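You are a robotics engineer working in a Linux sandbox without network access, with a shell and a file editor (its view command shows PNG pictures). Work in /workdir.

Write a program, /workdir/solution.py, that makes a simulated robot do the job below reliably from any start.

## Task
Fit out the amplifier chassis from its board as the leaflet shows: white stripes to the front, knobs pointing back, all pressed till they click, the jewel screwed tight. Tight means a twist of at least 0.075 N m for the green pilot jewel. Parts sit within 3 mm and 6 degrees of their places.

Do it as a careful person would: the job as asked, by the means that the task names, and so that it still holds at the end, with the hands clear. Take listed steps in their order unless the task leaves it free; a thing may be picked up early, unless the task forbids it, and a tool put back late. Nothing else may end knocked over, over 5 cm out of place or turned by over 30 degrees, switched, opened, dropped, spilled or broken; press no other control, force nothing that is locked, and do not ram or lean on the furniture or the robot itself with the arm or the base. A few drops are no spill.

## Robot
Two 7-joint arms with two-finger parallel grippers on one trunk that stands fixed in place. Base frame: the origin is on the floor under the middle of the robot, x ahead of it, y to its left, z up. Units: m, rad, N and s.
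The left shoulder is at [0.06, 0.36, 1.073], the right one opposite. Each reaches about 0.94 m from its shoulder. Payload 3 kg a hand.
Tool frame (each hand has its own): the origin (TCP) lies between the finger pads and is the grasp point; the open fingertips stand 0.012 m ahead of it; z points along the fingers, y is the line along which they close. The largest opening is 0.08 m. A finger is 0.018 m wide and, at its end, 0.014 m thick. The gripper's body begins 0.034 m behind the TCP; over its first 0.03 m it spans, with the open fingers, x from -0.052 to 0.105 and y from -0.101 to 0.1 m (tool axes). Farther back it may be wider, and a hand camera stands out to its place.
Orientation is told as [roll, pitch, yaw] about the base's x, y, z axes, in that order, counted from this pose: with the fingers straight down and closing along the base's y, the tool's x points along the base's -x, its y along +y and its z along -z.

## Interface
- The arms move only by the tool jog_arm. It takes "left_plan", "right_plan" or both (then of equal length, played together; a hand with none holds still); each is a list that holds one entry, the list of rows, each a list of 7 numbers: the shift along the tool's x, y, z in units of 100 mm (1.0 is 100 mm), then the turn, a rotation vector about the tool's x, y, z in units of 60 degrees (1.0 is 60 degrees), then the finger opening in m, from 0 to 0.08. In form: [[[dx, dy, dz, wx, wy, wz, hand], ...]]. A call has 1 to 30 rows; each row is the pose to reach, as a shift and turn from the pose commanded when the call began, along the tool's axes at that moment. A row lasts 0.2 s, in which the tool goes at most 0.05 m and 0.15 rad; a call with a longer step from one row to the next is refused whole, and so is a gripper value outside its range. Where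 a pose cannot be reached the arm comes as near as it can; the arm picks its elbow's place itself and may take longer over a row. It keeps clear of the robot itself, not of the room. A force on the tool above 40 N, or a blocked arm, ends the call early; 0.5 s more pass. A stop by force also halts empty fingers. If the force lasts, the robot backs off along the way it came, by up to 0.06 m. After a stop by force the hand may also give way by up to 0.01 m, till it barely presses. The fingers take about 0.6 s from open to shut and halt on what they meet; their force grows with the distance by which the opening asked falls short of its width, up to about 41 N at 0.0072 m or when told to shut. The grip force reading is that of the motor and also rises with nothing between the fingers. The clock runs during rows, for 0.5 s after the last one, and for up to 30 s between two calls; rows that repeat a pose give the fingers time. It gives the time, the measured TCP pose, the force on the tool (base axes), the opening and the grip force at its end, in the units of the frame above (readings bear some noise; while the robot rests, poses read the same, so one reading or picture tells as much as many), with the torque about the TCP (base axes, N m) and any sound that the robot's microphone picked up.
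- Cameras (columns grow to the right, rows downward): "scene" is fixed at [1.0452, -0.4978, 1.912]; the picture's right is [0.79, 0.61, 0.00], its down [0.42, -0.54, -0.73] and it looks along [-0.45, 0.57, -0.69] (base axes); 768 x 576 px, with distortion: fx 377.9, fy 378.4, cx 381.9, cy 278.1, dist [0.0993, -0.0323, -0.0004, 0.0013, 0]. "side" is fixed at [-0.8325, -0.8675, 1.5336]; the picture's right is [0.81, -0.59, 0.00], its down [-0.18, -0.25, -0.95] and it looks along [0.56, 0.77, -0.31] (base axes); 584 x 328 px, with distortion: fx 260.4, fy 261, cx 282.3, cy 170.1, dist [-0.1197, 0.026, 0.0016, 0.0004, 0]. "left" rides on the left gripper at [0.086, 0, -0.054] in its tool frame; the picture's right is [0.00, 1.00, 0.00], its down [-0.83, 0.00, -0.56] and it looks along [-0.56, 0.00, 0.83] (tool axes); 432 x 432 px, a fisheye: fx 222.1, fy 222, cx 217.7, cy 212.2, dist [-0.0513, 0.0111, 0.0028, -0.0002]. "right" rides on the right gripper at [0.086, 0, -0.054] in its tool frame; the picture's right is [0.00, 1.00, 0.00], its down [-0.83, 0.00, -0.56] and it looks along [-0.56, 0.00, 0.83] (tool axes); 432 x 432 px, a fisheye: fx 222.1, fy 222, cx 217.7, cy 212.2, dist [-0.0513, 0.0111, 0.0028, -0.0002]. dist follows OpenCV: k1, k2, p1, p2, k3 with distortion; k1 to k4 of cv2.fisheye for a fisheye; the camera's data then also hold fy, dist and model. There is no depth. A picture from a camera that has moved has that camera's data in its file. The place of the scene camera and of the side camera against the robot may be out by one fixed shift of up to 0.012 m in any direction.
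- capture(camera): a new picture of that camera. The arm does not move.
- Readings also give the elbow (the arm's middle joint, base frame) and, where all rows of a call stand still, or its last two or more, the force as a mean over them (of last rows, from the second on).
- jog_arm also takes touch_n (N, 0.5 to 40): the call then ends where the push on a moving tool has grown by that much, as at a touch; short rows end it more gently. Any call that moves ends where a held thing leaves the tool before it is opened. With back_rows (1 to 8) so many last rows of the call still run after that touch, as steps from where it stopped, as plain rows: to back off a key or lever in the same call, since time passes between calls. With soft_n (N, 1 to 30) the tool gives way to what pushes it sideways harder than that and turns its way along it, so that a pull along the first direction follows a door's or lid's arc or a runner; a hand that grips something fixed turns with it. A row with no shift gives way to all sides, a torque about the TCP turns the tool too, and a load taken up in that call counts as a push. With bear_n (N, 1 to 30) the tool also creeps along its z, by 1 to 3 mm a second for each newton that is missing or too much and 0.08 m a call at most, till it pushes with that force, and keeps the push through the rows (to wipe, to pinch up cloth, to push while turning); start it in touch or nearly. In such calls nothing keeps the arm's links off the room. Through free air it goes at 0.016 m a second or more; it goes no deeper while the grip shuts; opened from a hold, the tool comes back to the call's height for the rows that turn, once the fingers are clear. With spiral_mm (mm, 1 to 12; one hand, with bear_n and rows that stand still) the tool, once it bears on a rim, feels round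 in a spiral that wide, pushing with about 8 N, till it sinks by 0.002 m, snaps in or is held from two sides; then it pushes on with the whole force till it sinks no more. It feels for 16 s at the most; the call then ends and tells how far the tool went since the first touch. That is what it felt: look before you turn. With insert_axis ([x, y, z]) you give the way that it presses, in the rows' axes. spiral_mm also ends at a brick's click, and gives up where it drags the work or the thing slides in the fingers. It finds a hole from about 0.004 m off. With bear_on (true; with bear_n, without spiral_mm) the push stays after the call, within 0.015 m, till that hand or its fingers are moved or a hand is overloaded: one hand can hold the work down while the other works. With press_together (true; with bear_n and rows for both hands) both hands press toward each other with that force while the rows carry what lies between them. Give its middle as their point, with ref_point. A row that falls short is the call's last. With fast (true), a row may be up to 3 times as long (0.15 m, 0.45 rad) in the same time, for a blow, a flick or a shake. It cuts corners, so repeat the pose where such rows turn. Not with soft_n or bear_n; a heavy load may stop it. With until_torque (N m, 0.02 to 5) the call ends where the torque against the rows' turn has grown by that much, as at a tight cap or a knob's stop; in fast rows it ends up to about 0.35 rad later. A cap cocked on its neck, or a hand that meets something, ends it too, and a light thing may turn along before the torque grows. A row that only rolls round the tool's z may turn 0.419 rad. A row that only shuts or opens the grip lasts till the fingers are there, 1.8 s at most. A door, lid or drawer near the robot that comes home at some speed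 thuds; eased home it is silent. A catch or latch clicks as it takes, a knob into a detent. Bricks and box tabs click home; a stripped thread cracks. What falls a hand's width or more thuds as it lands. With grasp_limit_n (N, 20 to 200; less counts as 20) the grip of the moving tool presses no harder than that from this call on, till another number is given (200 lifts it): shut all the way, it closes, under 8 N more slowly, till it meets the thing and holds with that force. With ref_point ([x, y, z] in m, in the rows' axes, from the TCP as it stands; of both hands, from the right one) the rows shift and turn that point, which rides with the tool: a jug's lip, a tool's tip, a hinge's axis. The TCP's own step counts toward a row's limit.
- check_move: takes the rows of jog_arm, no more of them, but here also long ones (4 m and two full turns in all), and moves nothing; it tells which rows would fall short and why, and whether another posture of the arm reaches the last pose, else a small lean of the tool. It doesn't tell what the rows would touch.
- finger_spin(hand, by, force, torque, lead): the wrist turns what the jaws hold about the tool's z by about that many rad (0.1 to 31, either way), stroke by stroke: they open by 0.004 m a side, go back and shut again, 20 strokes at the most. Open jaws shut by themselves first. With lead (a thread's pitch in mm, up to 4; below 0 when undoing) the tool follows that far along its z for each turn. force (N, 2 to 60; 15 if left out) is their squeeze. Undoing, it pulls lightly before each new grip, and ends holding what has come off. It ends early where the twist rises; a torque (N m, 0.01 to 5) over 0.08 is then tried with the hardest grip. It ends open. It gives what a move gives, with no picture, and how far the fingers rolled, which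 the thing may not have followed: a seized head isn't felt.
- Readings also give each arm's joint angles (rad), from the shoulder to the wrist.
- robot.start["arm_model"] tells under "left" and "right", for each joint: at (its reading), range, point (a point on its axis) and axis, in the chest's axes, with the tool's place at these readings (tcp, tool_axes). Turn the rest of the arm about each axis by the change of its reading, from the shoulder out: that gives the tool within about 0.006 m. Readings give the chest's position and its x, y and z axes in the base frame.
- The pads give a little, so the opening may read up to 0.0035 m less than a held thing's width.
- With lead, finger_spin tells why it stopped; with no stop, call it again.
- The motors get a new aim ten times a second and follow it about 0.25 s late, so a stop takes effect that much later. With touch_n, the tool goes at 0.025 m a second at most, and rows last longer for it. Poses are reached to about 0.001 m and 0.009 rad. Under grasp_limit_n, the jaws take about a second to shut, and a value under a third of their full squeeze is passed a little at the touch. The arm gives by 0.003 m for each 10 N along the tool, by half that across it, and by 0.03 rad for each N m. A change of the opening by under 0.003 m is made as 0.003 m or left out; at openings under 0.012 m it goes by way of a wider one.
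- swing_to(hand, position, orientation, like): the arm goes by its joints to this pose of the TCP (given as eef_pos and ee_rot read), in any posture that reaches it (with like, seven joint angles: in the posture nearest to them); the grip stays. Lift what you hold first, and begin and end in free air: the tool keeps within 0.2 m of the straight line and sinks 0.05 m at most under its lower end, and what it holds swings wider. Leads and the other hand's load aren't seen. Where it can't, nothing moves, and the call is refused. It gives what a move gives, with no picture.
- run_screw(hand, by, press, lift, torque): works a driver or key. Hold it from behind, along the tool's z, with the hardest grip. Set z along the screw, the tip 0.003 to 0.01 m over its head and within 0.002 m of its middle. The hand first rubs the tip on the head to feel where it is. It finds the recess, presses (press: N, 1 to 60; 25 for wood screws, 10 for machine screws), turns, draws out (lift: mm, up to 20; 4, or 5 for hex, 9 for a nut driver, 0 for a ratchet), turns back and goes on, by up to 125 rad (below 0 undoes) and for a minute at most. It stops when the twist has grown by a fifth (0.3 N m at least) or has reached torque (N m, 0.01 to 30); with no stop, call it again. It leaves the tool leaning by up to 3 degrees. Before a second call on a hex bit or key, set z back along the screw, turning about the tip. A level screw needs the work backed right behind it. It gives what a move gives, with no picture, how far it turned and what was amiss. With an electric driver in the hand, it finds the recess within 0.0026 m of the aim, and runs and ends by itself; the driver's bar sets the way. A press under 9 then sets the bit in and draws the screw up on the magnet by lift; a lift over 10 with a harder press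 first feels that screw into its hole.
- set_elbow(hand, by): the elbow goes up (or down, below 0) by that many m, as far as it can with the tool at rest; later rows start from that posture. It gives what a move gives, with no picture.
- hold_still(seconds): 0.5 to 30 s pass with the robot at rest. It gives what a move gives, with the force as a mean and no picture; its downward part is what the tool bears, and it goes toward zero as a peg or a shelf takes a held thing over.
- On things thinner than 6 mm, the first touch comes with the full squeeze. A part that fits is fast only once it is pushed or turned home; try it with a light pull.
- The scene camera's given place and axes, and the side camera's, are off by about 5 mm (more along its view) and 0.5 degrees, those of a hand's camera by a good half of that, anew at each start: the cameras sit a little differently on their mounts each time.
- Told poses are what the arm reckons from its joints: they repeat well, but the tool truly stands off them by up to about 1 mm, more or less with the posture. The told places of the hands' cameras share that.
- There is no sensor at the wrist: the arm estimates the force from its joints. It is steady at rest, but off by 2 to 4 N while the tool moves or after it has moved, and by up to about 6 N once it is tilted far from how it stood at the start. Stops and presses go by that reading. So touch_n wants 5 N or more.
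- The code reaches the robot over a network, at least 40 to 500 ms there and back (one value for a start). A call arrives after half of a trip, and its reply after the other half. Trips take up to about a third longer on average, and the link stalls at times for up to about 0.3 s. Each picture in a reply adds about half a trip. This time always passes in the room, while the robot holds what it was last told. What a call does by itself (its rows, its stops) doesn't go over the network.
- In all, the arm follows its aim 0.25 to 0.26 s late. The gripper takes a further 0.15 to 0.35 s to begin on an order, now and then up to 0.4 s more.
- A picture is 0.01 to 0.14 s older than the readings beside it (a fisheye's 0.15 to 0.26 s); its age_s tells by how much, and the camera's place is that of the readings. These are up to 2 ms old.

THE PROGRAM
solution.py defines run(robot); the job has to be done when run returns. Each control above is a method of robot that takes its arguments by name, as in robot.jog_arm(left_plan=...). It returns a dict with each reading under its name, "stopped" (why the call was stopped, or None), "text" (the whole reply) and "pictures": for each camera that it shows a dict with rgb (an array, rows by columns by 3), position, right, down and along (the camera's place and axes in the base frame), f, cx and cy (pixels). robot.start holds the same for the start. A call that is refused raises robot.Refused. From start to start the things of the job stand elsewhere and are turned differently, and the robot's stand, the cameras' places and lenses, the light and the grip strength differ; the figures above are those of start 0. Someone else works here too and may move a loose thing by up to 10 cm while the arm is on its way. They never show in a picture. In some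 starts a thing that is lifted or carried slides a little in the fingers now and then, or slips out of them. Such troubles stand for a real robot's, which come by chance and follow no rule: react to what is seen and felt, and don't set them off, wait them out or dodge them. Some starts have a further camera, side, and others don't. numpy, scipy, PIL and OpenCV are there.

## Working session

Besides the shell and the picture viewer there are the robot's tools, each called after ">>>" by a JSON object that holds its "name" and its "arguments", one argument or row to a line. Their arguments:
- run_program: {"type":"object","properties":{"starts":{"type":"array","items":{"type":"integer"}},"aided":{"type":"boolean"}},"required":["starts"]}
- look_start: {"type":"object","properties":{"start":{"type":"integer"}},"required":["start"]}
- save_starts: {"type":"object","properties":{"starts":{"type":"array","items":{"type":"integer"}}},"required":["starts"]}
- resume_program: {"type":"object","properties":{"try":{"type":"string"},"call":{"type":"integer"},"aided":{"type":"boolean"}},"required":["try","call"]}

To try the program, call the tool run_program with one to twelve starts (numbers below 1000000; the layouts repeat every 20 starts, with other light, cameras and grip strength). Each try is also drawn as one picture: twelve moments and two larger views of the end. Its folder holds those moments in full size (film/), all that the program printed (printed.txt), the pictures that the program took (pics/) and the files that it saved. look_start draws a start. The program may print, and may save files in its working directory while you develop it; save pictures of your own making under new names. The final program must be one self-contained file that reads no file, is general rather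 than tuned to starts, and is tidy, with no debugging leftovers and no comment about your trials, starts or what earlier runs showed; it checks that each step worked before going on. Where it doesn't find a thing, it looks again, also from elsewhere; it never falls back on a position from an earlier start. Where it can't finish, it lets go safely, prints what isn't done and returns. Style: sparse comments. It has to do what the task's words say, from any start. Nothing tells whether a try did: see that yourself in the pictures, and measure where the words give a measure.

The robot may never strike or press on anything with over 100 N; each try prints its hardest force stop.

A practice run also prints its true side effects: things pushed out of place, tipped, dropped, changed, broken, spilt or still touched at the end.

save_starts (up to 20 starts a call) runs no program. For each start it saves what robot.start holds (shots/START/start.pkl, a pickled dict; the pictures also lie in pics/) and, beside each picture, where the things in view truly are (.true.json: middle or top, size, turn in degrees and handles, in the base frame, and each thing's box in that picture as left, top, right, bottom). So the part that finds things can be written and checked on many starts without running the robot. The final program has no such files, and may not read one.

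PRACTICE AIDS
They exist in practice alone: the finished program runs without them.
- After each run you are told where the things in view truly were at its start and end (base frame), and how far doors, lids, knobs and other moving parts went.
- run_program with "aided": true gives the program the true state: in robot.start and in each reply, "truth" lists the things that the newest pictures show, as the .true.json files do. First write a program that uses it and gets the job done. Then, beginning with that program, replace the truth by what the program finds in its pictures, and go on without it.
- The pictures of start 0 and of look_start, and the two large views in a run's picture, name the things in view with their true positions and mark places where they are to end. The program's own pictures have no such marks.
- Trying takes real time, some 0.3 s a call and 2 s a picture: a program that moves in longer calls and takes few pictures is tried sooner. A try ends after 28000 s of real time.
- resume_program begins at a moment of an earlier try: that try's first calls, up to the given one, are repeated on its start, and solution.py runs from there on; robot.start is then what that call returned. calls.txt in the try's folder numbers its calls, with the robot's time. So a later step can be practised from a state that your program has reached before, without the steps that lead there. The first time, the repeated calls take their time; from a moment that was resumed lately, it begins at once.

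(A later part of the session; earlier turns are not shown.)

>>> {"name": "run_program", "arguments": {
  "starts": [20,21,22,23,24,25,26,27,28,29,30,31],
  "aided": true
}}

```text
start 20: the program ran to its end; ended at 803 s after 380 calls; force stops 2, the hardest at 42 N; side effects: none; picture: runs/027_start20/film.png
truly, at the start (base frame, m): blue filter can middle [0.75, 0.365, 0.934], turned -65.0 degrees; brown-based rectifier valve middle [0.75, 0.29, 0.937], turned -120.0 degrees; tall power valve middle [0.825, 0.29, 0.947], turned -75.0 degrees; tall power valve middle [0.825, 0.365, 0.947], turned -110.0 degrees; small preamp valve middle [0.825, -0.172, 0.924], turned -90.0 degrees; small preamp valve middle [0.825, -0.227, 0.924], turned -90.0 degrees; small preamp valve middle [0.825, -0.282, 0.924], turned -90.0 degrees; valve shield middle [0.75, -0.172, 0.926], turned -90.0 degrees; valve shield middle [0.75, -0.227, 0.926], turned -90.0 degrees; valve shield middle [0.75, -0.282, 0.926], turned -90.0 degrees; oxblood pointer knob middle [0.68, 0.29, 0.904], turned -50.0 degrees; oxblood pointer knob middle [0.68, 0.365, 0.904], turned -115.0 degrees; green pilot jewel middle [0.68, -0.225, 0.903], turned -90.0 degrees; flux cleaner spray trigger middle [0.955, -0.39, 1.06], turned to -0.0 degrees (shut 0.0, open 20.0); flux cleaner spray middle [0.955, -0.42, 0.992], turned -90.0 degrees; amplifier chassis middle [0.763, 0.05, 0.954], turned -90.0 degrees
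truly, at the end (base frame, m): blue filter can middle [0.747, 0.195, 0.982], turned -92.0 degrees; brown-based rectifier valve middle [0.748, 0.125, 0.985], turned -89.0 degrees; tall power valve middle [0.815, 0.09, 0.995], turned -88.0 degrees; tall power valve middle [0.75, 0.248, 0.911], turned -89.0 degrees; small preamp valve middle [0.747, -0.03, 0.975], turned -93.0 degrees; small preamp valve middle [0.747, -0.085, 0.975], turned -91.0 degrees; valve shield middle [0.747, 0.025, 0.976], turned -100.0 degrees; valve shield middle [0.747, -0.03, 0.976], turned -84.0 degrees; valve shield middle [0.747, -0.085, 0.976], turned -60.0 degrees; oxblood pointer knob middle [0.697, 0.0, 0.954], turned -89.0 degrees; oxblood pointer knob middle [0.681, -0.064, 0.954], turned -81.0 degrees; green pilot jewel middle [0.697, 0.16, 0.955], turned -136.0 degrees; amplifier chassis middle [0.763, 0.05, 0.954], turned -90.0 degrees; amplifier kit board middle [0.755, 0.05, 0.894], turned -90.0 degrees; flux cleaner spray trigger middle [0.955, -0.39, 1.06], turned to -0.0 degrees (shut 0.0, open 20.0); amplifier leaflet middle [0.737, 0.646, 1.013], turned -91.0 degrees
truly, parts that move: flux cleaner spray trigger turns from 0 (shut) to 20 (open) degrees: -0 at the start, -0 to -0 on the way, -0 at the end; tester bay spring contact slides from 0 (shut) to 5 (open) mm: -0 at the start, -0 to -0 on the way, -0 at the end; cell tester test button slides from 0 (shut) to 4 (open) mm: -0 at the start, -0 to -0 on the way, -0 at the end
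428.1 >> FAILED the knob does not show in its place
521.8 >> FAILED there is no room to take the fallen power valve

start 21: the program ran to its end; ended at 725 s after 370 calls; force stops 0; side effects: none; picture: runs/027_start21/film.png
truly, at the start (base frame, m): blue filter can middle [0.75, 0.365, 0.934], turned -65.0 degrees; brown-based rectifier valve middle [0.75, 0.29, 0.937], turned -120.0 degrees; tall power valve middle [0.825, 0.29, 0.947], turned -75.0 degrees; tall power valve middle [0.825, 0.365, 0.947], turned -110.0 degrees; small preamp valve middle [0.825, -0.172, 0.924], turned -90.0 degrees; small preamp valve middle [0.825, -0.227, 0.924], turned -90.0 degrees; small preamp valve middle [0.825, -0.282, 0.924], turned -90.0 degrees; valve shield middle [0.75, -0.172, 0.926], turned -90.0 degrees; valve shield middle [0.75, -0.227, 0.926], turned -90.0 degrees; valve shield middle [0.75, -0.282, 0.926], turned -90.0 degrees; oxblood pointer knob middle [0.68, 0.29, 0.904], turned -50.0 degrees; oxblood pointer knob middle [0.68, 0.365, 0.904], turned -115.0 degrees; green pilot jewel middle [0.68, -0.225, 0.903], turned -90.0 degrees; amplifier chassis middle [0.763, 0.05, 0.954], turned -90.0 degrees; amplifier kit board middle [0.755, 0.05, 0.894], turned -90.0 degrees
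truly, at the end (base frame, m): blue filter can middle [0.747, 0.195, 0.982], turned -91.0 degrees; brown-based rectifier valve middle [0.747, 0.125, 0.985], turned -93.0 degrees; tall power valve middle [0.816, 0.09, 0.995], turned -88.0 degrees; tall power valve middle [0.734, 0.255, 0.911], turned -101.0 degrees; valve shield middle [0.747, 0.025, 0.976], turned -110.0 degrees; valve shield middle [0.747, -0.03, 0.976], turned -84.0 degrees; valve shield middle [0.747, -0.085, 0.976], turned -60.0 degrees; oxblood pointer knob middle [0.697, 0.0, 0.954], turned -90.0 degrees; oxblood pointer knob middle [0.697, -0.06, 0.954], turned -92.0 degrees; green pilot jewel middle [0.697, 0.16, 0.955], turned 164.0 degrees; amplifier chassis middle [0.763, 0.05, 0.954], turned -90.0 degrees; amplifier kit board middle [0.755, 0.05, 0.894], turned -90.0 degrees; amplifier leaflet middle [0.751, 0.64, 1.013], turned -93.0 degrees; pedal enclosure middle [0.925, -0.24, 0.895], turned 180.0 degrees
truly, parts that move: flux cleaner spray trigger turns from 0 (shut) to 20 (open) degrees: -0 at the start, -0 to -0 on the way, -0 at the end; tester bay spring contact slides from 0 (shut) to 5 (open) mm: -0 at the start, -0 to -0 on the way, -0 at the end; cell tester test button slides from 0 (shut) to 4 (open) mm: -0 at the start, -0 to -0 on the way, -0 at the end
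459.4 >> FAILED there is no room to take the fallen power valve

start 22: the program ran to its end; ended at 768 s after 356 calls; force stops 0; side effects: none; picture: runs/027_start22/film.png
truly, at the start (base frame, m): blue filter can middle [0.75, 0.365, 0.934], turned -65.0 degrees; brown-based rectifier valve middle [0.75, 0.29, 0.937], turned -120.0 degrees; tall power valve middle [0.825, 0.29, 0.947], turned -75.0 degrees; tall power valve middle [0.825, 0.365, 0.947], turned -110.0 degrees; small preamp valve middle [0.825, -0.172, 0.924], turned -90.0 degrees; small preamp valve middle [0.825, -0.227, 0.924], turned -90.0 degrees; small preamp valve middle [0.825, -0.282, 0.924], turned -90.0 degrees; valve shield middle [0.75, -0.172, 0.926], turned -90.0 degrees; valve shield middle [0.75, -0.227, 0.926], turned -90.0 degrees; valve shield middle [0.75, -0.282, 0.926], turned -90.0 degrees; oxblood pointer knob middle [0.68, 0.29, 0.904], turned -50.0 degrees; oxblood pointer knob middle [0.68, 0.365, 0.904], turned -115.0 degrees; green pilot jewel middle [0.68, -0.225, 0.903], turned -90.0 degrees; amplifier chassis middle [0.763, 0.05, 0.954], turned -90.0 degrees; amplifier kit board middle [0.755, 0.05, 0.894], turned -90.0 degrees; flux cleaner spray trigger middle [0.955, -0.39, 1.06], turned to -0.0 degrees (shut 0.0, open 20.0)
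truly, at the end (base frame, m): blue filter can middle [0.747, 0.195, 0.982], turned -90.0 degrees; brown-based rectifier valve middle [0.747, 0.125, 0.985], turned -92.0 degrees; tall power valve middle [0.815, 0.09, 0.995], turned -91.0 degrees; tall power valve middle [0.749, 0.257, 0.911], turned -80.0 degrees; valve shield middle [0.747, 0.025, 0.976], turned -102.0 degrees; valve shield middle [0.747, -0.03, 0.976], turned -80.0 degrees; valve shield middle [0.747, -0.085, 0.976], turned -57.0 degrees; oxblood pointer knob middle [0.697, 0.0, 0.954], turned -89.0 degrees; oxblood pointer knob middle [0.697, -0.06, 0.954], turned -90.0 degrees; green pilot jewel middle [0.697, 0.16, 0.955], turned -140.0 degrees; amplifier chassis middle [0.763, 0.05, 0.954], turned -90.0 degrees; amplifier kit board middle [0.755, 0.05, 0.894], turned -90.0 degrees; flux cleaner spray trigger middle [0.955, -0.39, 1.06], turned to -0.0 degrees (shut 0.0, open 20.0); amplifier leaflet middle [0.771, 0.647, 1.013], turned -88.0 degrees; pedal enclosure middle [0.925, -0.24, 0.895], turned 180.0 degrees
truly, parts that move: flux cleaner spray trigger turns from 0 (shut) to 20 (open) degrees: -0 at the start, -0 to -0 on the way, -0 at the end; tester bay spring contact slides from 0 (shut) to 5 (open) mm: -0 at the start, -0 to -0 on the way, -0 at the end; cell tester test button slides from 0 (shut) to 4 (open) mm: -0 at the start, -0 to -0 on the way, -0 at the end
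479.3 >> FAILED there is no room to take the fallen power valve

start 23: the program ran to its end; ended at 1601 s after 840 calls; force stops 0; side effects: none; picture: runs/027_start23/film.png
truly, at the start (base frame, m): blue filter can middle [0.75, 0.365, 0.934], turned -65.0 degrees; brown-based rectifier valve middle [0.75, 0.29, 0.937], turned -120.0 degrees; tall power valve middle [0.825, 0.29, 0.947], turned -75.0 degrees; tall power valve middle [0.825, 0.365, 0.947], turned -110.0 degrees; small preamp valve middle [0.825, -0.172, 0.924], turned -90.0 degrees; small preamp valve middle [0.825, -0.227, 0.924], turned -90.0 degrees; small preamp valve middle [0.825, -0.282, 0.924], turned -90.0 degrees; valve shield middle [0.75, -0.172, 0.926], turned -90.0 degrees; valve shield middle [0.75, -0.227, 0.926], turned -90.0 degrees; valve shield middle [0.75, -0.282, 0.926], turned -90.0 degrees; oxblood pointer knob middle [0.68, 0.29, 0.904], turned -50.0 degrees; oxblood pointer knob middle [0.68, 0.365, 0.904], turned -115.0 degrees; green pilot jewel middle [0.68, -0.225, 0.903], turned -90.0 degrees; amplifier chassis middle [0.763, 0.05, 0.954], turned -90.0 degrees; amplifier kit board middle [0.755, 0.05, 0.894], turned -90.0 degrees
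truly, at the end (base frame, m): blue filter can middle [0.747, 0.195, 0.982], turned -91.0 degrees; brown-based rectifier valve middle [0.748, 0.125, 0.985], turned -90.0 degrees; tall power valve middle [0.816, 0.09, 0.995], turned -89.0 degrees; tall power valve middle [0.732, 0.261, 0.911], turned -99.0 degrees; small preamp valve middle [0.76, -0.118, 0.953], turned -115.0 degrees; small preamp valve middle [0.825, -0.227, 0.924], turned -90.0 degrees; small preamp valve middle [0.825, -0.282, 0.924], turned -90.0 degrees; valve shield middle [0.747, 0.025, 0.976], turned -104.0 degrees; valve shield middle [0.747, -0.03, 0.976], turned -90.0 degrees; valve shield middle [0.747, -0.085, 0.976], turned -130.0 degrees; oxblood pointer knob middle [0.697, 0.0, 0.954], turned -91.0 degrees; oxblood pointer knob middle [0.697, -0.06, 0.954], turned -91.0 degrees; green pilot jewel middle [0.697, 0.16, 0.955], turned -140.0 degrees; amplifier chassis middle [0.763, 0.05, 0.954], turned -90.0 degrees; amplifier kit board middle [0.755, 0.05, 0.894], turned -90.0 degrees; flux cleaner spray trigger middle [0.955, -0.39, 1.06], turned to -0.0 degrees (shut 0.0, open 20.0)
truly, parts that move: flux cleaner spray trigger turns from 0 (shut) to 20 (open) degrees: -0 at the start, -0 to -0 on the way, -0 at the end; cell tester test button slides from 0 (shut) to 4 (open) mm: -0 at the start, -0 to -0 on the way, -0 at the end; tester bay spring contact slides from 0 (shut) to 5 (open) mm: -0 at the start, -0 to -0 on the way, -0 at the end
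501.4 >> FAILED there is no room to take the fallen power valve
882.9 >> FAILED too many tries failed
1170.6 >> FAILED too many tries failed
1458.8 >> FAILED too many tries failed

start 24: the program ran to its end; ended at 921 s after 506 calls; force stops 13, the hardest at 48 N; side effects: none; picture: runs/027_start24/film.png
truly, at the start (base frame, m): blue filter can middle [0.75, 0.365, 0.934], turned -65.0 degrees; brown-based rectifier valve middle [0.75, 0.29, 0.937], turned -120.0 degrees; tall power valve middle [0.825, 0.29, 0.947], turned -75.0 degrees; tall power valve middle [0.825, 0.365, 0.947], turned -110.0 degrees; small preamp valve middle [0.825, -0.172, 0.924], turned -90.0 degrees; small preamp valve middle [0.825, -0.227, 0.924], turned -90.0 degrees; small preamp valve middle [0.825, -0.282, 0.924], turned -90.0 degrees; valve shield middle [0.75, -0.172, 0.926], turned -90.0 degrees; valve shield middle [0.75, -0.227, 0.926], turned -90.0 degrees; valve shield middle [0.75, -0.282, 0.926], turned -90.0 degrees; oxblood pointer knob middle [0.68, 0.29, 0.904], turned -50.0 degrees; oxblood pointer knob middle [0.68, 0.365, 0.904], turned -115.0 degrees; green pilot jewel middle [0.68, -0.225, 0.903], turned -90.0 degrees; amplifier chassis middle [0.763, 0.05, 0.954], turned -90.0 degrees; amplifier kit board middle [0.755, 0.05, 0.894], turned -90.0 degrees
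truly, at the end (base frame, m): blue filter can middle [0.745, 0.193, 0.982], turned -88.0 degrees; brown-based rectifier valve middle [0.71, 0.265, 0.911], turned -54.0 degrees; tall power valve middle [0.814, 0.088, 0.995], turned -92.0 degrees; tall power valve middle [0.815, 0.018, 0.995], turned -89.0 degrees; valve shield middle [0.746, 0.023, 0.976], turned -102.0 degrees; valve shield middle [0.747, -0.032, 0.976], turned -10.0 degrees; valve shield middle [0.747, -0.087, 0.976], turned -60.0 degrees; oxblood pointer knob middle [0.696, -0.003, 0.954], turned -89.0 degrees; oxblood pointer knob middle [0.665, 0.272, 0.904], turned -105.0 degrees; green pilot jewel middle [0.695, 0.157, 0.955], turned -134.0 degrees; amplifier chassis middle [0.762, 0.048, 0.954], turned -90.0 degrees; amplifier kit board middle [0.754, 0.048, 0.894], turned -90.0 degrees; flux cleaner spray trigger middle [0.955, -0.39, 1.06], turned to -0.0 degrees (shut 0.0, open 20.0); amplifier leaflet middle [0.745, 0.642, 1.013], turned -88.0 degrees; pedal enclosure middle [0.925, -0.24, 0.895], turned 180.0 degrees
truly, parts that move: flux cleaner spray trigger turns from 0 (shut) to 20 (open) degrees: -0 at the start, -0 to -0 on the way, -0 at the end; cell tester test button slides from 0 (shut) to 4 (open) mm: -0 at the start, -0 to -0 on the way, -0 at the end; tester bay spring contact slides from 0 (shut) to 5 (open) mm: -0 at the start, -0 to -0 on the way, -0 at the end
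549.4 >> FAILED too many tries failed
672.1 >> FAILED there is no room to take the fallen rectifier

start 25: the program ran to its end; ended at 1400 s after 761 calls; force stops 3, the hardest at 42 N; side effects: none; picture: runs/027_start25/film.png
truly, at the start (base frame, m): blue filter can middle [0.75, 0.365, 0.934], turned -65.0 degrees; brown-based rectifier valve middle [0.75, 0.29, 0.937], turned -120.0 degrees; tall power valve middle [0.825, 0.29, 0.947], turned -75.0 degrees; tall power valve middle [0.825, 0.365, 0.947], turned -110.0 degrees; small preamp valve middle [0.825, -0.172, 0.924], turned -90.0 degrees; small preamp valve middle [0.825, -0.227, 0.924], turned -90.0 degrees; small preamp valve middle [0.825, -0.282, 0.924], turned -90.0 degrees; valve shield middle [0.75, -0.172, 0.926], turned -90.0 degrees; valve shield middle [0.75, -0.227, 0.926], turned -90.0 degrees; valve shield middle [0.75, -0.282, 0.926], turned -90.0 degrees; oxblood pointer knob middle [0.68, 0.29, 0.904], turned -50.0 degrees; oxblood pointer knob middle [0.68, 0.365, 0.904], turned -115.0 degrees; green pilot jewel middle [0.68, -0.225, 0.903], turned -90.0 degrees; flux cleaner spray trigger middle [0.955, -0.389, 1.06], turned to -0.0 degrees (shut 0.0, open 20.0); amplifier chassis middle [0.763, 0.05, 0.954], turned -90.0 degrees
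truly, at the end (base frame, m): blue filter can middle [0.742, 0.191, 0.982], turned -90.0 degrees; brown-based rectifier valve middle [0.744, 0.121, 0.985], turned -90.0 degrees; tall power valve middle [0.813, 0.087, 0.995], turned -89.0 degrees; tall power valve middle [0.814, 0.017, 0.995], turned -91.0 degrees; small preamp valve middle [0.745, 0.021, 0.975], turned -99.0 degrees; small preamp valve middle [0.746, -0.034, 0.975], turned -30.0 degrees; small preamp valve middle [0.747, -0.089, 0.975], turned -88.0 degrees; valve shield middle [0.745, 0.021, 0.976], turned -108.0 degrees; valve shield middle [0.746, -0.034, 0.976], turned -12.0 degrees; valve shield middle [0.747, -0.089, 0.976], turned 161.0 degrees; oxblood pointer knob middle [0.683, 0.037, 0.952], turned 144.0 degrees; oxblood pointer knob middle [0.679, 0.262, 0.904], turned -109.0 degrees; green pilot jewel middle [0.693, 0.155, 0.955], turned -130.0 degrees; amplifier chassis middle [0.761, 0.046, 0.954], turned -89.0 degrees; amplifier kit board middle [0.753, 0.046, 0.894], turned -89.0 degrees; flux cleaner spray trigger middle [0.955, -0.389, 1.06], turned to -0.0 degrees (shut 0.0, open 20.0)
truly, parts that move: flux cleaner spray trigger turns from 0 (shut) to 20 (open) degrees: -0 at the start, -0 to -0 on the way, -0 at the end; cell tester test button slides from 0 (shut) to 4 (open) mm: -0 at the start, -0 to -0 on the way, -0 at the end; tester bay spring contact slides from 0 (shut) to 5 (open) mm: -0 at the start, -0 to -0 on the way, -0 at the end
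345.2 >> FAILED the knob does not show in its place
568.5 >> FAILED too many tries failed

start 26: the program ran to its end; ended at 1502 s after 845 calls; force stops 0; side effects: none; picture: runs/027_start26/film.png
truly, at the start (base frame, m): blue filter can middle [0.75, 0.365, 0.934], turned -65.0 degrees; brown-based rectifier valve middle [0.75, 0.29, 0.937], turned -120.0 degrees; tall power valve middle [0.825, 0.29, 0.947], turned -75.0 degrees; tall power valve middle [0.825, 0.365, 0.947], turned -110.0 degrees; small preamp valve middle [0.825, -0.172, 0.924], turned -90.0 degrees; small preamp valve middle [0.825, -0.227, 0.924], turned -90.0 degrees; small preamp valve middle [0.825, -0.282, 0.924], turned -90.0 degrees; valve shield middle [0.75, -0.172, 0.926], turned -90.0 degrees; valve shield middle [0.75, -0.227, 0.926], turned -90.0 degrees; valve shield middle [0.75, -0.282, 0.926], turned -90.0 degrees; oxblood pointer knob middle [0.68, 0.29, 0.904], turned -50.0 degrees; oxblood pointer knob middle [0.68, 0.365, 0.904], turned -115.0 degrees; green pilot jewel middle [0.68, -0.225, 0.903], turned -90.0 degrees; amplifier chassis middle [0.763, 0.05, 0.954], turned -90.0 degrees
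truly, at the end (base frame, m): blue filter can middle [0.747, 0.195, 0.982], turned -92.0 degrees; brown-based rectifier valve middle [0.747, 0.125, 0.985], turned -90.0 degrees; tall power valve middle [0.816, 0.09, 0.995], turned -92.0 degrees; tall power valve middle [0.726, 0.257, 0.911], turned -93.0 degrees; small preamp valve middle [0.804, -0.197, 0.905], turned -179.0 degrees; small preamp valve middle [0.825, -0.227, 0.924], turned -90.0 degrees; small preamp valve middle [0.825, -0.282, 0.924], turned -90.0 degrees; valve shield middle [0.747, 0.025, 0.976], turned -99.0 degrees; valve shield middle [0.747, -0.03, 0.976], turned 178.0 degrees; valve shield middle [0.747, -0.085, 0.976], turned -50.0 degrees; oxblood pointer knob middle [0.697, 0.0, 0.954], turned -90.0 degrees; oxblood pointer knob middle [0.697, -0.06, 0.954], turned -90.0 degrees; green pilot jewel middle [0.697, 0.16, 0.955], turned -137.0 degrees; amplifier chassis middle [0.763, 0.05, 0.954], turned -90.0 degrees; amplifier kit board middle [0.755, 0.05, 0.894], turned -90.0 degrees; flux cleaner spray trigger middle [0.955, -0.39, 1.06], turned to -0.0 degrees (shut 0.0, open 20.0)
truly, parts that move: flux cleaner spray trigger turns from 0 (shut) to 20 (open) degrees: -0 at the start, -0 to -0 on the way, -0 at the end; cell tester test button slides from 0 (shut) to 4 (open) mm: -0 at the start, -0 to -0 on the way, -0 at the end; tester bay spring contact slides from 0 (shut) to 5 (open) mm: -0 at the start, -0 to -0 on the way, -0 at the end
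482.8 >> FAILED there is no room to take the fallen power valve
853.9 >> FAILED too many tries failed
1150.6 >> FAILED too many tries failed
1402.5 >> FAILED too many tries failed

start 27: the program ran to its end; ended at 726 s after 369 calls; force stops 0; side effects: none; picture: runs/027_start27/film.png
truly, at the start (base frame, m): blue filter can middle [0.75, 0.365, 0.934], turned -65.0 degrees; brown-based rectifier valve middle [0.75, 0.29, 0.937], turned -120.0 degrees; tall power valve middle [0.825, 0.29, 0.947], turned -75.0 degrees; tall power valve middle [0.825, 0.365, 0.947], turned -110.0 degrees; small preamp valve middle [0.825, -0.172, 0.924], turned -90.0 degrees; small preamp valve middle [0.825, -0.227, 0.924], turned -90.0 degrees; small preamp valve middle [0.825, -0.282, 0.924], turned -90.0 degrees; valve shield middle [0.75, -0.172, 0.926], turned -90.0 degrees; valve shield middle [0.75, -0.227, 0.926], turned -90.0 degrees; valve shield middle [0.75, -0.282, 0.926], turned -90.0 degrees; oxblood pointer knob middle [0.68, 0.29, 0.904], turned -50.0 degrees; oxblood pointer knob middle [0.68, 0.365, 0.904], turned -115.0 degrees; green pilot jewel middle [0.68, -0.225, 0.903], turned -90.0 degrees; amplifier chassis middle [0.763, 0.05, 0.954], turned -90.0 degrees; amplifier kit board middle [0.755, 0.05, 0.894], turned -90.0 degrees; flux cleaner spray trigger middle [0.955, -0.39, 1.06], turned to -0.0 degrees (shut 0.0, open 20.0)
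truly, at the end (base frame, m): blue filter can middle [0.747, 0.195, 0.982], turned -91.0 degrees; brown-based rectifier valve middle [0.747, 0.125, 0.985], turned -90.0 degrees; tall power valve middle [0.816, 0.09, 0.995], turned -91.0 degrees; tall power valve middle [0.736, 0.256, 0.911], turned -95.0 degrees; small preamp valve middle [0.747, 0.025, 0.975], turned -85.0 degrees; small preamp valve middle [0.747, -0.03, 0.975], turned -92.0 degrees; small preamp valve middle [0.747, -0.085, 0.975], turned -90.0 degrees; valve shield middle [0.747, 0.025, 0.976], turned -103.0 degrees; valve shield middle [0.747, -0.03, 0.976], turned -85.0 degrees; valve shield middle [0.747, -0.085, 0.976], turned -60.0 degrees; oxblood pointer knob middle [0.697, 0.0, 0.954], turned -90.0 degrees; oxblood pointer knob middle [0.697, -0.06, 0.954], turned -92.0 degrees; green pilot jewel middle [0.697, 0.16, 0.955], turned -141.0 degrees; amplifier chassis middle [0.763, 0.05, 0.954], turned -90.0 degrees; amplifier kit board middle [0.755, 0.05, 0.894], turned -90.0 degrees; flux cleaner spray trigger middle [0.955, -0.39, 1.06], turned to -0.0 degrees (shut 0.0, open 20.0)
truly, parts that move: flux cleaner spray trigger turns from 0 (shut) to 20 (open) degrees: -0 at the start, -0 to -0 on the way, -0 at the end; tester bay spring contact slides from 0 (shut) to 5 (open) mm: -0 at the start, -0 to -0 on the way, -0 at the end; cell tester test button slides from 0 (shut) to 4 (open) mm: -0 at the start, -0 to -0 on the way, -0 at the end
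455.4 >> FAILED there is no room to take the fallen power valve

start 28: the program ran to its end; ended at 1310 s after 671 calls; force stops 1, the hardest at 40 N; side effects: none; picture: runs/027_start28/film.png
truly, at the start (base frame, m): blue filter can middle [0.75, 0.365, 0.934], turned -65.0 degrees; brown-based rectifier valve middle [0.75, 0.29, 0.937], turned -120.0 degrees; tall power valve middle [0.825, 0.29, 0.947], turned -75.0 degrees; tall power valve middle [0.825, 0.365, 0.947], turned -110.0 degrees; small preamp valve middle [0.825, -0.172, 0.924], turned -90.0 degrees; small preamp valve middle [0.825, -0.227, 0.924], turned -90.0 degrees; small preamp valve middle [0.825, -0.282, 0.924], turned -90.0 degrees; valve shield middle [0.75, -0.172, 0.926], turned -90.0 degrees; valve shield middle [0.75, -0.227, 0.926], turned -90.0 degrees; valve shield middle [0.75, -0.282, 0.926], turned -90.0 degrees; oxblood pointer knob middle [0.68, 0.29, 0.904], turned -50.0 degrees; oxblood pointer knob middle [0.68, 0.365, 0.904], turned -115.0 degrees; green pilot jewel middle [0.68, -0.225, 0.903], turned -90.0 degrees
truly, at the end (base frame, m): blue filter can middle [0.747, 0.195, 0.982], turned -94.0 degrees; brown-based rectifier valve middle [0.747, 0.125, 0.985], turned -91.0 degrees; tall power valve middle [0.816, 0.09, 0.995], turned -91.0 degrees; tall power valve middle [0.825, 0.29, 0.947], turned -136.0 degrees; small preamp valve middle [0.747, -0.085, 0.975], turned -90.0 degrees; valve shield middle [0.747, 0.025, 0.976], turned -103.0 degrees; valve shield middle [0.711, 0.073, 0.957], turned 0.0 degrees; valve shield middle [0.747, -0.03, 0.976], turned -55.0 degrees; oxblood pointer knob middle [0.697, 0.0, 0.954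], turned -90.0 degrees; oxblood pointer knob middle [0.697, -0.06, 0.954], turned -100.0 degrees; green pilot jewel middle [0.697, 0.16, 0.955], turned -135.0 degrees; amplifier chassis middle [0.763, 0.05, 0.954], turned -90.0 degrees; amplifier kit board middle [0.755, 0.05, 0.894], turned -90.0 degrees; flux cleaner spray trigger middle [0.955, -0.39, 1.06], turned to -0.0 degrees (shut 0.0, open 20.0); amplifier leaflet middle [0.735, 0.647, 1.013], turned -90.0 degrees; pedal enclosure middle [0.925, -0.24, 0.895], turned 180.0 degrees
truly, parts that move: flux cleaner spray trigger turns from 0 (shut) to 20 (open) degrees: -0 at the start, -0 to -0 on the way, -0 at the end; tester bay spring contact slides from 0 (shut) to 5 (open) mm: -0 at the start, -0 to -0 on the way, -0 at the end; cell tester test button slides from 0 (shut) to 4 (open) mm: -0 at the start, -0 to -0 on the way, -0 at the end
497.3 >> FAILED the left arm was stopped on its way
1292.5 >> FAILED the shield cannot be handed over

start 29: the program ran to its end; ended at 753 s after 364 calls; force stops 0; side effects: none; picture: runs/027_start29/film.png
truly, at the start (base frame, m): blue filter can middle [0.75, 0.365, 0.934], turned -65.0 degrees; brown-based rectifier valve middle [0.75, 0.29, 0.937], turned -120.0 degrees; tall power valve middle [0.825, 0.29, 0.947], turned -75.0 degrees; tall power valve middle [0.825, 0.365, 0.947], turned -110.0 degrees; small preamp valve middle [0.825, -0.172, 0.924], turned -90.0 degrees; small preamp valve middle [0.825, -0.227, 0.924], turned -90.0 degrees; small preamp valve middle [0.825, -0.282, 0.924], turned -90.0 degrees; valve shield middle [0.75, -0.172, 0.926], turned -90.0 degrees; valve shield middle [0.75, -0.227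, 0.926], turned -90.0 degrees; valve shield middle [0.75, -0.282, 0.926], turned -90.0 degrees; oxblood pointer knob middle [0.68, 0.29, 0.904], turned -50.0 degrees; oxblood pointer knob middle [0.68, 0.365, 0.904], turned -115.0 degrees; green pilot jewel middle [0.68, -0.225, 0.903], turned -90.0 degrees; amplifier chassis middle [0.763, 0.05, 0.954], turned -90.0 degrees; flux cleaner spray trigger middle [0.955, -0.389, 1.06], turned to -0.0 degrees (shut 0.0, open 20.0); amplifier kit board middle [0.755, 0.05, 0.894], turned -90.0 degrees
truly, at the end (base frame, m): blue filter can middle [0.747, 0.195, 0.982], turned -92.0 degrees; brown-based rectifier valve middle [0.748, 0.125, 0.985], turned -90.0 degrees; tall power valve middle [0.816, 0.09, 0.995], turned -91.0 degrees; tall power valve middle [0.744, 0.257, 0.911], turned -84.0 degrees; small preamp valve middle [0.746, 0.024, 0.975], turned -84.0 degrees; small preamp valve middle [0.747, -0.085, 0.975], turned -90.0 degrees; valve shield middle [0.747, 0.025, 0.976], turned -100.0 degrees; valve shield middle [0.747, -0.03, 0.976], turned -80.0 degrees; valve shield middle [0.747, -0.085, 0.976], turned -61.0 degrees; oxblood pointer knob middle [0.697, 0.0, 0.954], turned -90.0 degrees; oxblood pointer knob middle [0.697, -0.06, 0.954], turned -90.0 degrees; green pilot jewel middle [0.697, 0.16, 0.955], turned 166.0 degrees; amplifier chassis middle [0.763, 0.05, 0.954], turned -90.0 degrees; amplifier kit board middle [0.755, 0.05, 0.894], turned -90.0 degrees; flux cleaner spray trigger middle [0.955, -0.389, 1.06], turned to -0.0 degrees (shut 0.0, open 20.0); amplifier leaflet middle [0.774, 0.638, 1.013], turned -89.0 degrees
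truly, parts that move: flux cleaner spray trigger turns from 0 (shut) to 20 (open) degrees: -0 at the start, -0 to -0 on the way, -0 at the end; cell tester test button slides from 0 (shut) to 4 (open) mm: -0 at the start, -0 to -0 on the way, -0 at the end; tester bay spring contact slides from 0 (shut) to 5 (open) mm: -0 at the start, -0 to -0 on the way, -0 at the end; power supply voltage selector turns from 0 (shut) to 270 (open) degrees: 0 at the start, 0 to 0 on the way, 0 at the end
470.8 >> FAILED there is no room to take the fallen power valve

start 30: the program ran to its end; ended at 1373 s after 665 calls; force stops 3, the hardest at 43 N; side effects: none; picture: runs/027_start30/film.png
truly, at the start (base frame, m): blue filter can middle [0.75, 0.365, 0.934], turned -65.0 degrees; brown-based rectifier valve middle [0.75, 0.29, 0.937], turned -120.0 degrees; tall power valve middle [0.825, 0.29, 0.947], turned -75.0 degrees; tall power valve middle [0.825, 0.365, 0.947], turned -110.0 degrees; small preamp valve middle [0.825, -0.172, 0.924], turned -90.0 degrees; small preamp valve middle [0.825, -0.227, 0.924], turned -90.0 degrees; small preamp valve middle [0.825, -0.282, 0.924], turned -90.0 degrees; valve shield middle [0.75, -0.172, 0.926], turned -90.0 degrees; valve shield middle [0.75, -0.227, 0.926], turned -90.0 degrees; valve shield middle [0.75, -0.282, 0.926], turned -90.0 degrees; oxblood pointer knob middle [0.68, 0.29, 0.904], turned -50.0 degrees; oxblood pointer knob middle [0.68, 0.365, 0.904], turned -115.0 degrees; green pilot jewel middle [0.68, -0.225, 0.903], turned -90.0 degrees; amplifier chassis middle [0.763, 0.05, 0.954], turned -90.0 degrees; amplifier kit board middle [0.755, 0.05, 0.894], turned -90.0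 degrees
truly, at the end (base frame, m): blue filter can middle [0.754, 0.195, 0.982], turned -91.0 degrees; brown-based rectifier valve middle [0.754, 0.125, 0.985], turned -91.0 degrees; tall power valve middle [0.82, 0.019, 0.995], turned -81.0 degrees; tall power valve middle [0.821, 0.089, 0.995], turned -93.0 degrees; small preamp valve middle [0.751, 0.025, 0.975], turned -103.0 degrees; small preamp valve middle [0.749, -0.085, 0.975], turned -107.0 degrees; valve shield middle [0.751, 0.025, 0.976], turned -101.0 degrees; valve shield middle [0.723, -0.161, 0.909], turned 133.0 degrees; valve shield middle [0.75, -0.029, 0.977], turned -56.0 degrees; oxblood pointer knob middle [0.742, 0.34, 0.904], turned -51.0 degrees; oxblood pointer knob middle [0.701, 0.001, 0.954], turned -92.0 degrees; green pilot jewel middle [0.704, 0.161, 0.955], turned -132.0 degrees; amplifier chassis middle [0.768, 0.05, 0.954], turned -91.0 degrees; amplifier kit board middle [0.759, 0.05, 0.894], turned -91.0 degrees; flux cleaner spray trigger middle [0.955, -0.39, 1.06], turned to -0.0 degrees (shut 0.0, open 20.0); pedal enclosure middle [0.925, -0.24, 0.895], turned 180.0 degrees
truly, parts that move: flux cleaner spray trigger turns from 0 (shut) to 20 (open) degrees: -0 at the start, -0 to -0 on the way, -0 at the end; cell tester test button slides from 0 (shut) to 4 (open) mm: -0 at the start, -0 to -0 on the way, -0 at the end; tester bay spring contact slides from 0 (shut) to 5 (open) mm: -0 at the start, -0 to -0 on the way, -0 at the end; power supply voltage selector turns from 0 (shut) to 270 (open) degrees: 0 at the start, 0 to 0 on the way, 0 at the end; power supply power switch turns from 0 (shut) to 48 (open) degrees: -0 at the start, -0 to -0 on the way, -0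 at the end
341.5 >> FAILED there is no way to move the knob
1062.3 >> FAILED the shield does not click home
1361.2 >> FAILED there is no room to take the fallen shield

start 31: the program ran to its end; ended at 805 s after 404 calls; force stops 0; side effects: none; picture: runs/027_start31/film.png
truly, at the start (base frame, m): blue filter can middle [0.75, 0.365, 0.934], turned -65.0 degrees; brown-based rectifier valve middle [0.75, 0.29, 0.937], turned -120.0 degrees; tall power valve middle [0.825, 0.29, 0.947], turned -75.0 degrees; tall power valve middle [0.825, 0.365, 0.947], turned -110.0 degrees; small preamp valve middle [0.825, -0.172, 0.924], turned -90.0 degrees; small preamp valve middle [0.825, -0.227, 0.924], turned -90.0 degrees; small preamp valve middle [0.825, -0.282, 0.924], turned -90.0 degrees; valve shield middle [0.75, -0.172, 0.926], turned -90.0 degrees; valve shield middle [0.75, -0.227, 0.926], turned -90.0 degrees; valve shield middle [0.75, -0.282, 0.926], turned -90.0 degrees; oxblood pointer knob middle [0.68, 0.29, 0.904], turned -50.0 degrees; oxblood pointer knob middle [0.68, 0.365, 0.904], turned -115.0 degrees; green pilot jewel middle [0.68, -0.225, 0.903], turned -90.0 degrees; amplifier chassis middle [0.763, 0.05, 0.954], turned -90.0 degrees; amplifier kit board middle [0.755, 0.05, 0.894], turned -90.0 degrees
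truly, at the end (base frame, m): blue filter can middle [0.746, 0.193, 0.982], turned -92.0 degrees; brown-based rectifier valve middle [0.745, 0.123, 0.985], turned -89.0 degrees; tall power valve middle [0.814, 0.089, 0.995], turned -91.0 degrees; tall power valve middle [0.738, 0.252, 0.911], turned -93.0 degrees; small preamp valve middle [0.746, 0.023, 0.976], turned -95.0 degrees; small preamp valve middle [0.747, -0.032, 0.975], turned -91.0 degrees; small preamp valve middle [0.747, -0.087, 0.975], turned -90.0 degrees; valve shield middle [0.746, 0.023, 0.976], turned -109.0 degrees; valve shield middle [0.747, -0.032, 0.976], turned -82.0 degrees; valve shield middle [0.747, -0.087, 0.976], turned -59.0 degrees; oxblood pointer knob middle [0.697, -0.002, 0.954], turned -89.0 degrees; oxblood pointer knob middle [0.697, -0.062, 0.954], turned -91.0 degrees; green pilot jewel middle [0.696, 0.158, 0.955], turned -139.0 degrees; amplifier chassis middle [0.762, 0.049, 0.954], turned -90.0 degrees; amplifier kit board middle [0.754, 0.049, 0.894], turned -90.0 degrees; flux cleaner spray trigger middle [0.955, -0.39, 1.06], turned to -0.0 degrees (shut 0.0, open 20.0)
truly, parts that move: flux cleaner spray trigger turns from 0 (shut) to 20 (open) degrees: -0 at the start, -0 to -0 on the way, -0 at the end; cell tester test button slides from 0 (shut) to 4 (open) mm: -0 at the start, -0 to -0 on the way, -0 at the end; tester bay spring contact slides from 0 (shut) to 5 (open) mm: -0 at the start, -0 to -0 on the way, -0 at the end
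497.2 >> FAILED there is no room to take the fallen power valve
```

```bash
cd /workdir/dev; ls -la; wc -l p*.py; cat build.sh; ls /workdir/runs | tail -20
```

```text
total 276
drwxr-xr-x 3 agent agent  4096 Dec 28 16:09 .
drwxr-xr-x 8 agent agent  4096 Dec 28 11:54 ..
-rw-r--r-- 1 agent agent 12792 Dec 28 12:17 aided_job.py
-rw-r--r-- 1 agent agent 10312 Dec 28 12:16 aided_job_v1.py
-rw-r--r-- 1 agent agent  3541 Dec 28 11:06 base.py
-rwxr-xr-x 1 agent agent   239 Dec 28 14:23 build.sh
-rw-r--r-- 1 agent agent   698 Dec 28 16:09 drops.py
-rw-r--r-- 1 agent agent   315 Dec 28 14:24 ed.py
-rw-r--r-- 1 agent agent 91682 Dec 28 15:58 exp.py
-rw-r--r-- 1 agent agent   394 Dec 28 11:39 exp_tail.py
-rw-r--r-- 1 agent agent  2212 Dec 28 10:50 geo.py
-rw-r--r-- 1 agent agent  3286 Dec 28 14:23 h.py
-rwxr-xr-x 1 agent agent   326 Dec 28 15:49 lg
-rw-r--r-- 1 agent agent  4663 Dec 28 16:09 mock.py
-rw-r--r-- 1 agent agent   870 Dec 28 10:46 mont.py
drwxr-xr-x 2 agent agent  4096 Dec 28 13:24 old
-rw-r--r-- 1 agent agent  9928 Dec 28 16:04 p1_model.py
-rw-r--r-- 1 agent agent  5877 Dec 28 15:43 p2_arm.py
-rw-r--r-- 1 agent agent  8972 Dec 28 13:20 p3_camera.py
-rw-r--r-- 1 agent agent 12048 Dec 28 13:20 p4_parts.py
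-rw-r--r-- 1 agent agent 10566 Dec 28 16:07 p5_scene.py
-rw-r--r-- 1 agent agent 26061 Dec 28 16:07 p6_job.py
-rw-r--r-- 1 agent agent  8487 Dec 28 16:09 spy.py
-rw-r--r-- 1 agent agent   370 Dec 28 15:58 t.py
  277 p1_model.py
  127 p2_arm.py
  199 p3_camera.py
  222 p4_parts.py
  190 p5_scene.py
  529 p6_job.py
 1544 total
#!/bin/bash
# build.sh [extra files...]  -> /workdir/solution.py
cd /workdir/dev; cat p1_model.py p3_camera.py p4_parts.py p2_arm.py p5_scene.py p6_job.py "$@" > ../solution.py; python3 -m py_compile ../solution.py && wc -l ../solution.py
019_start12
020_start12
021_start12
022_start12
023_start12
024_start12
025_start12
026_start12
027_start20
027_start21
027_start22
027_start23
027_start24
027_start25
027_start26
027_start27
027_start28
027_start29
027_start30
027_start31
```

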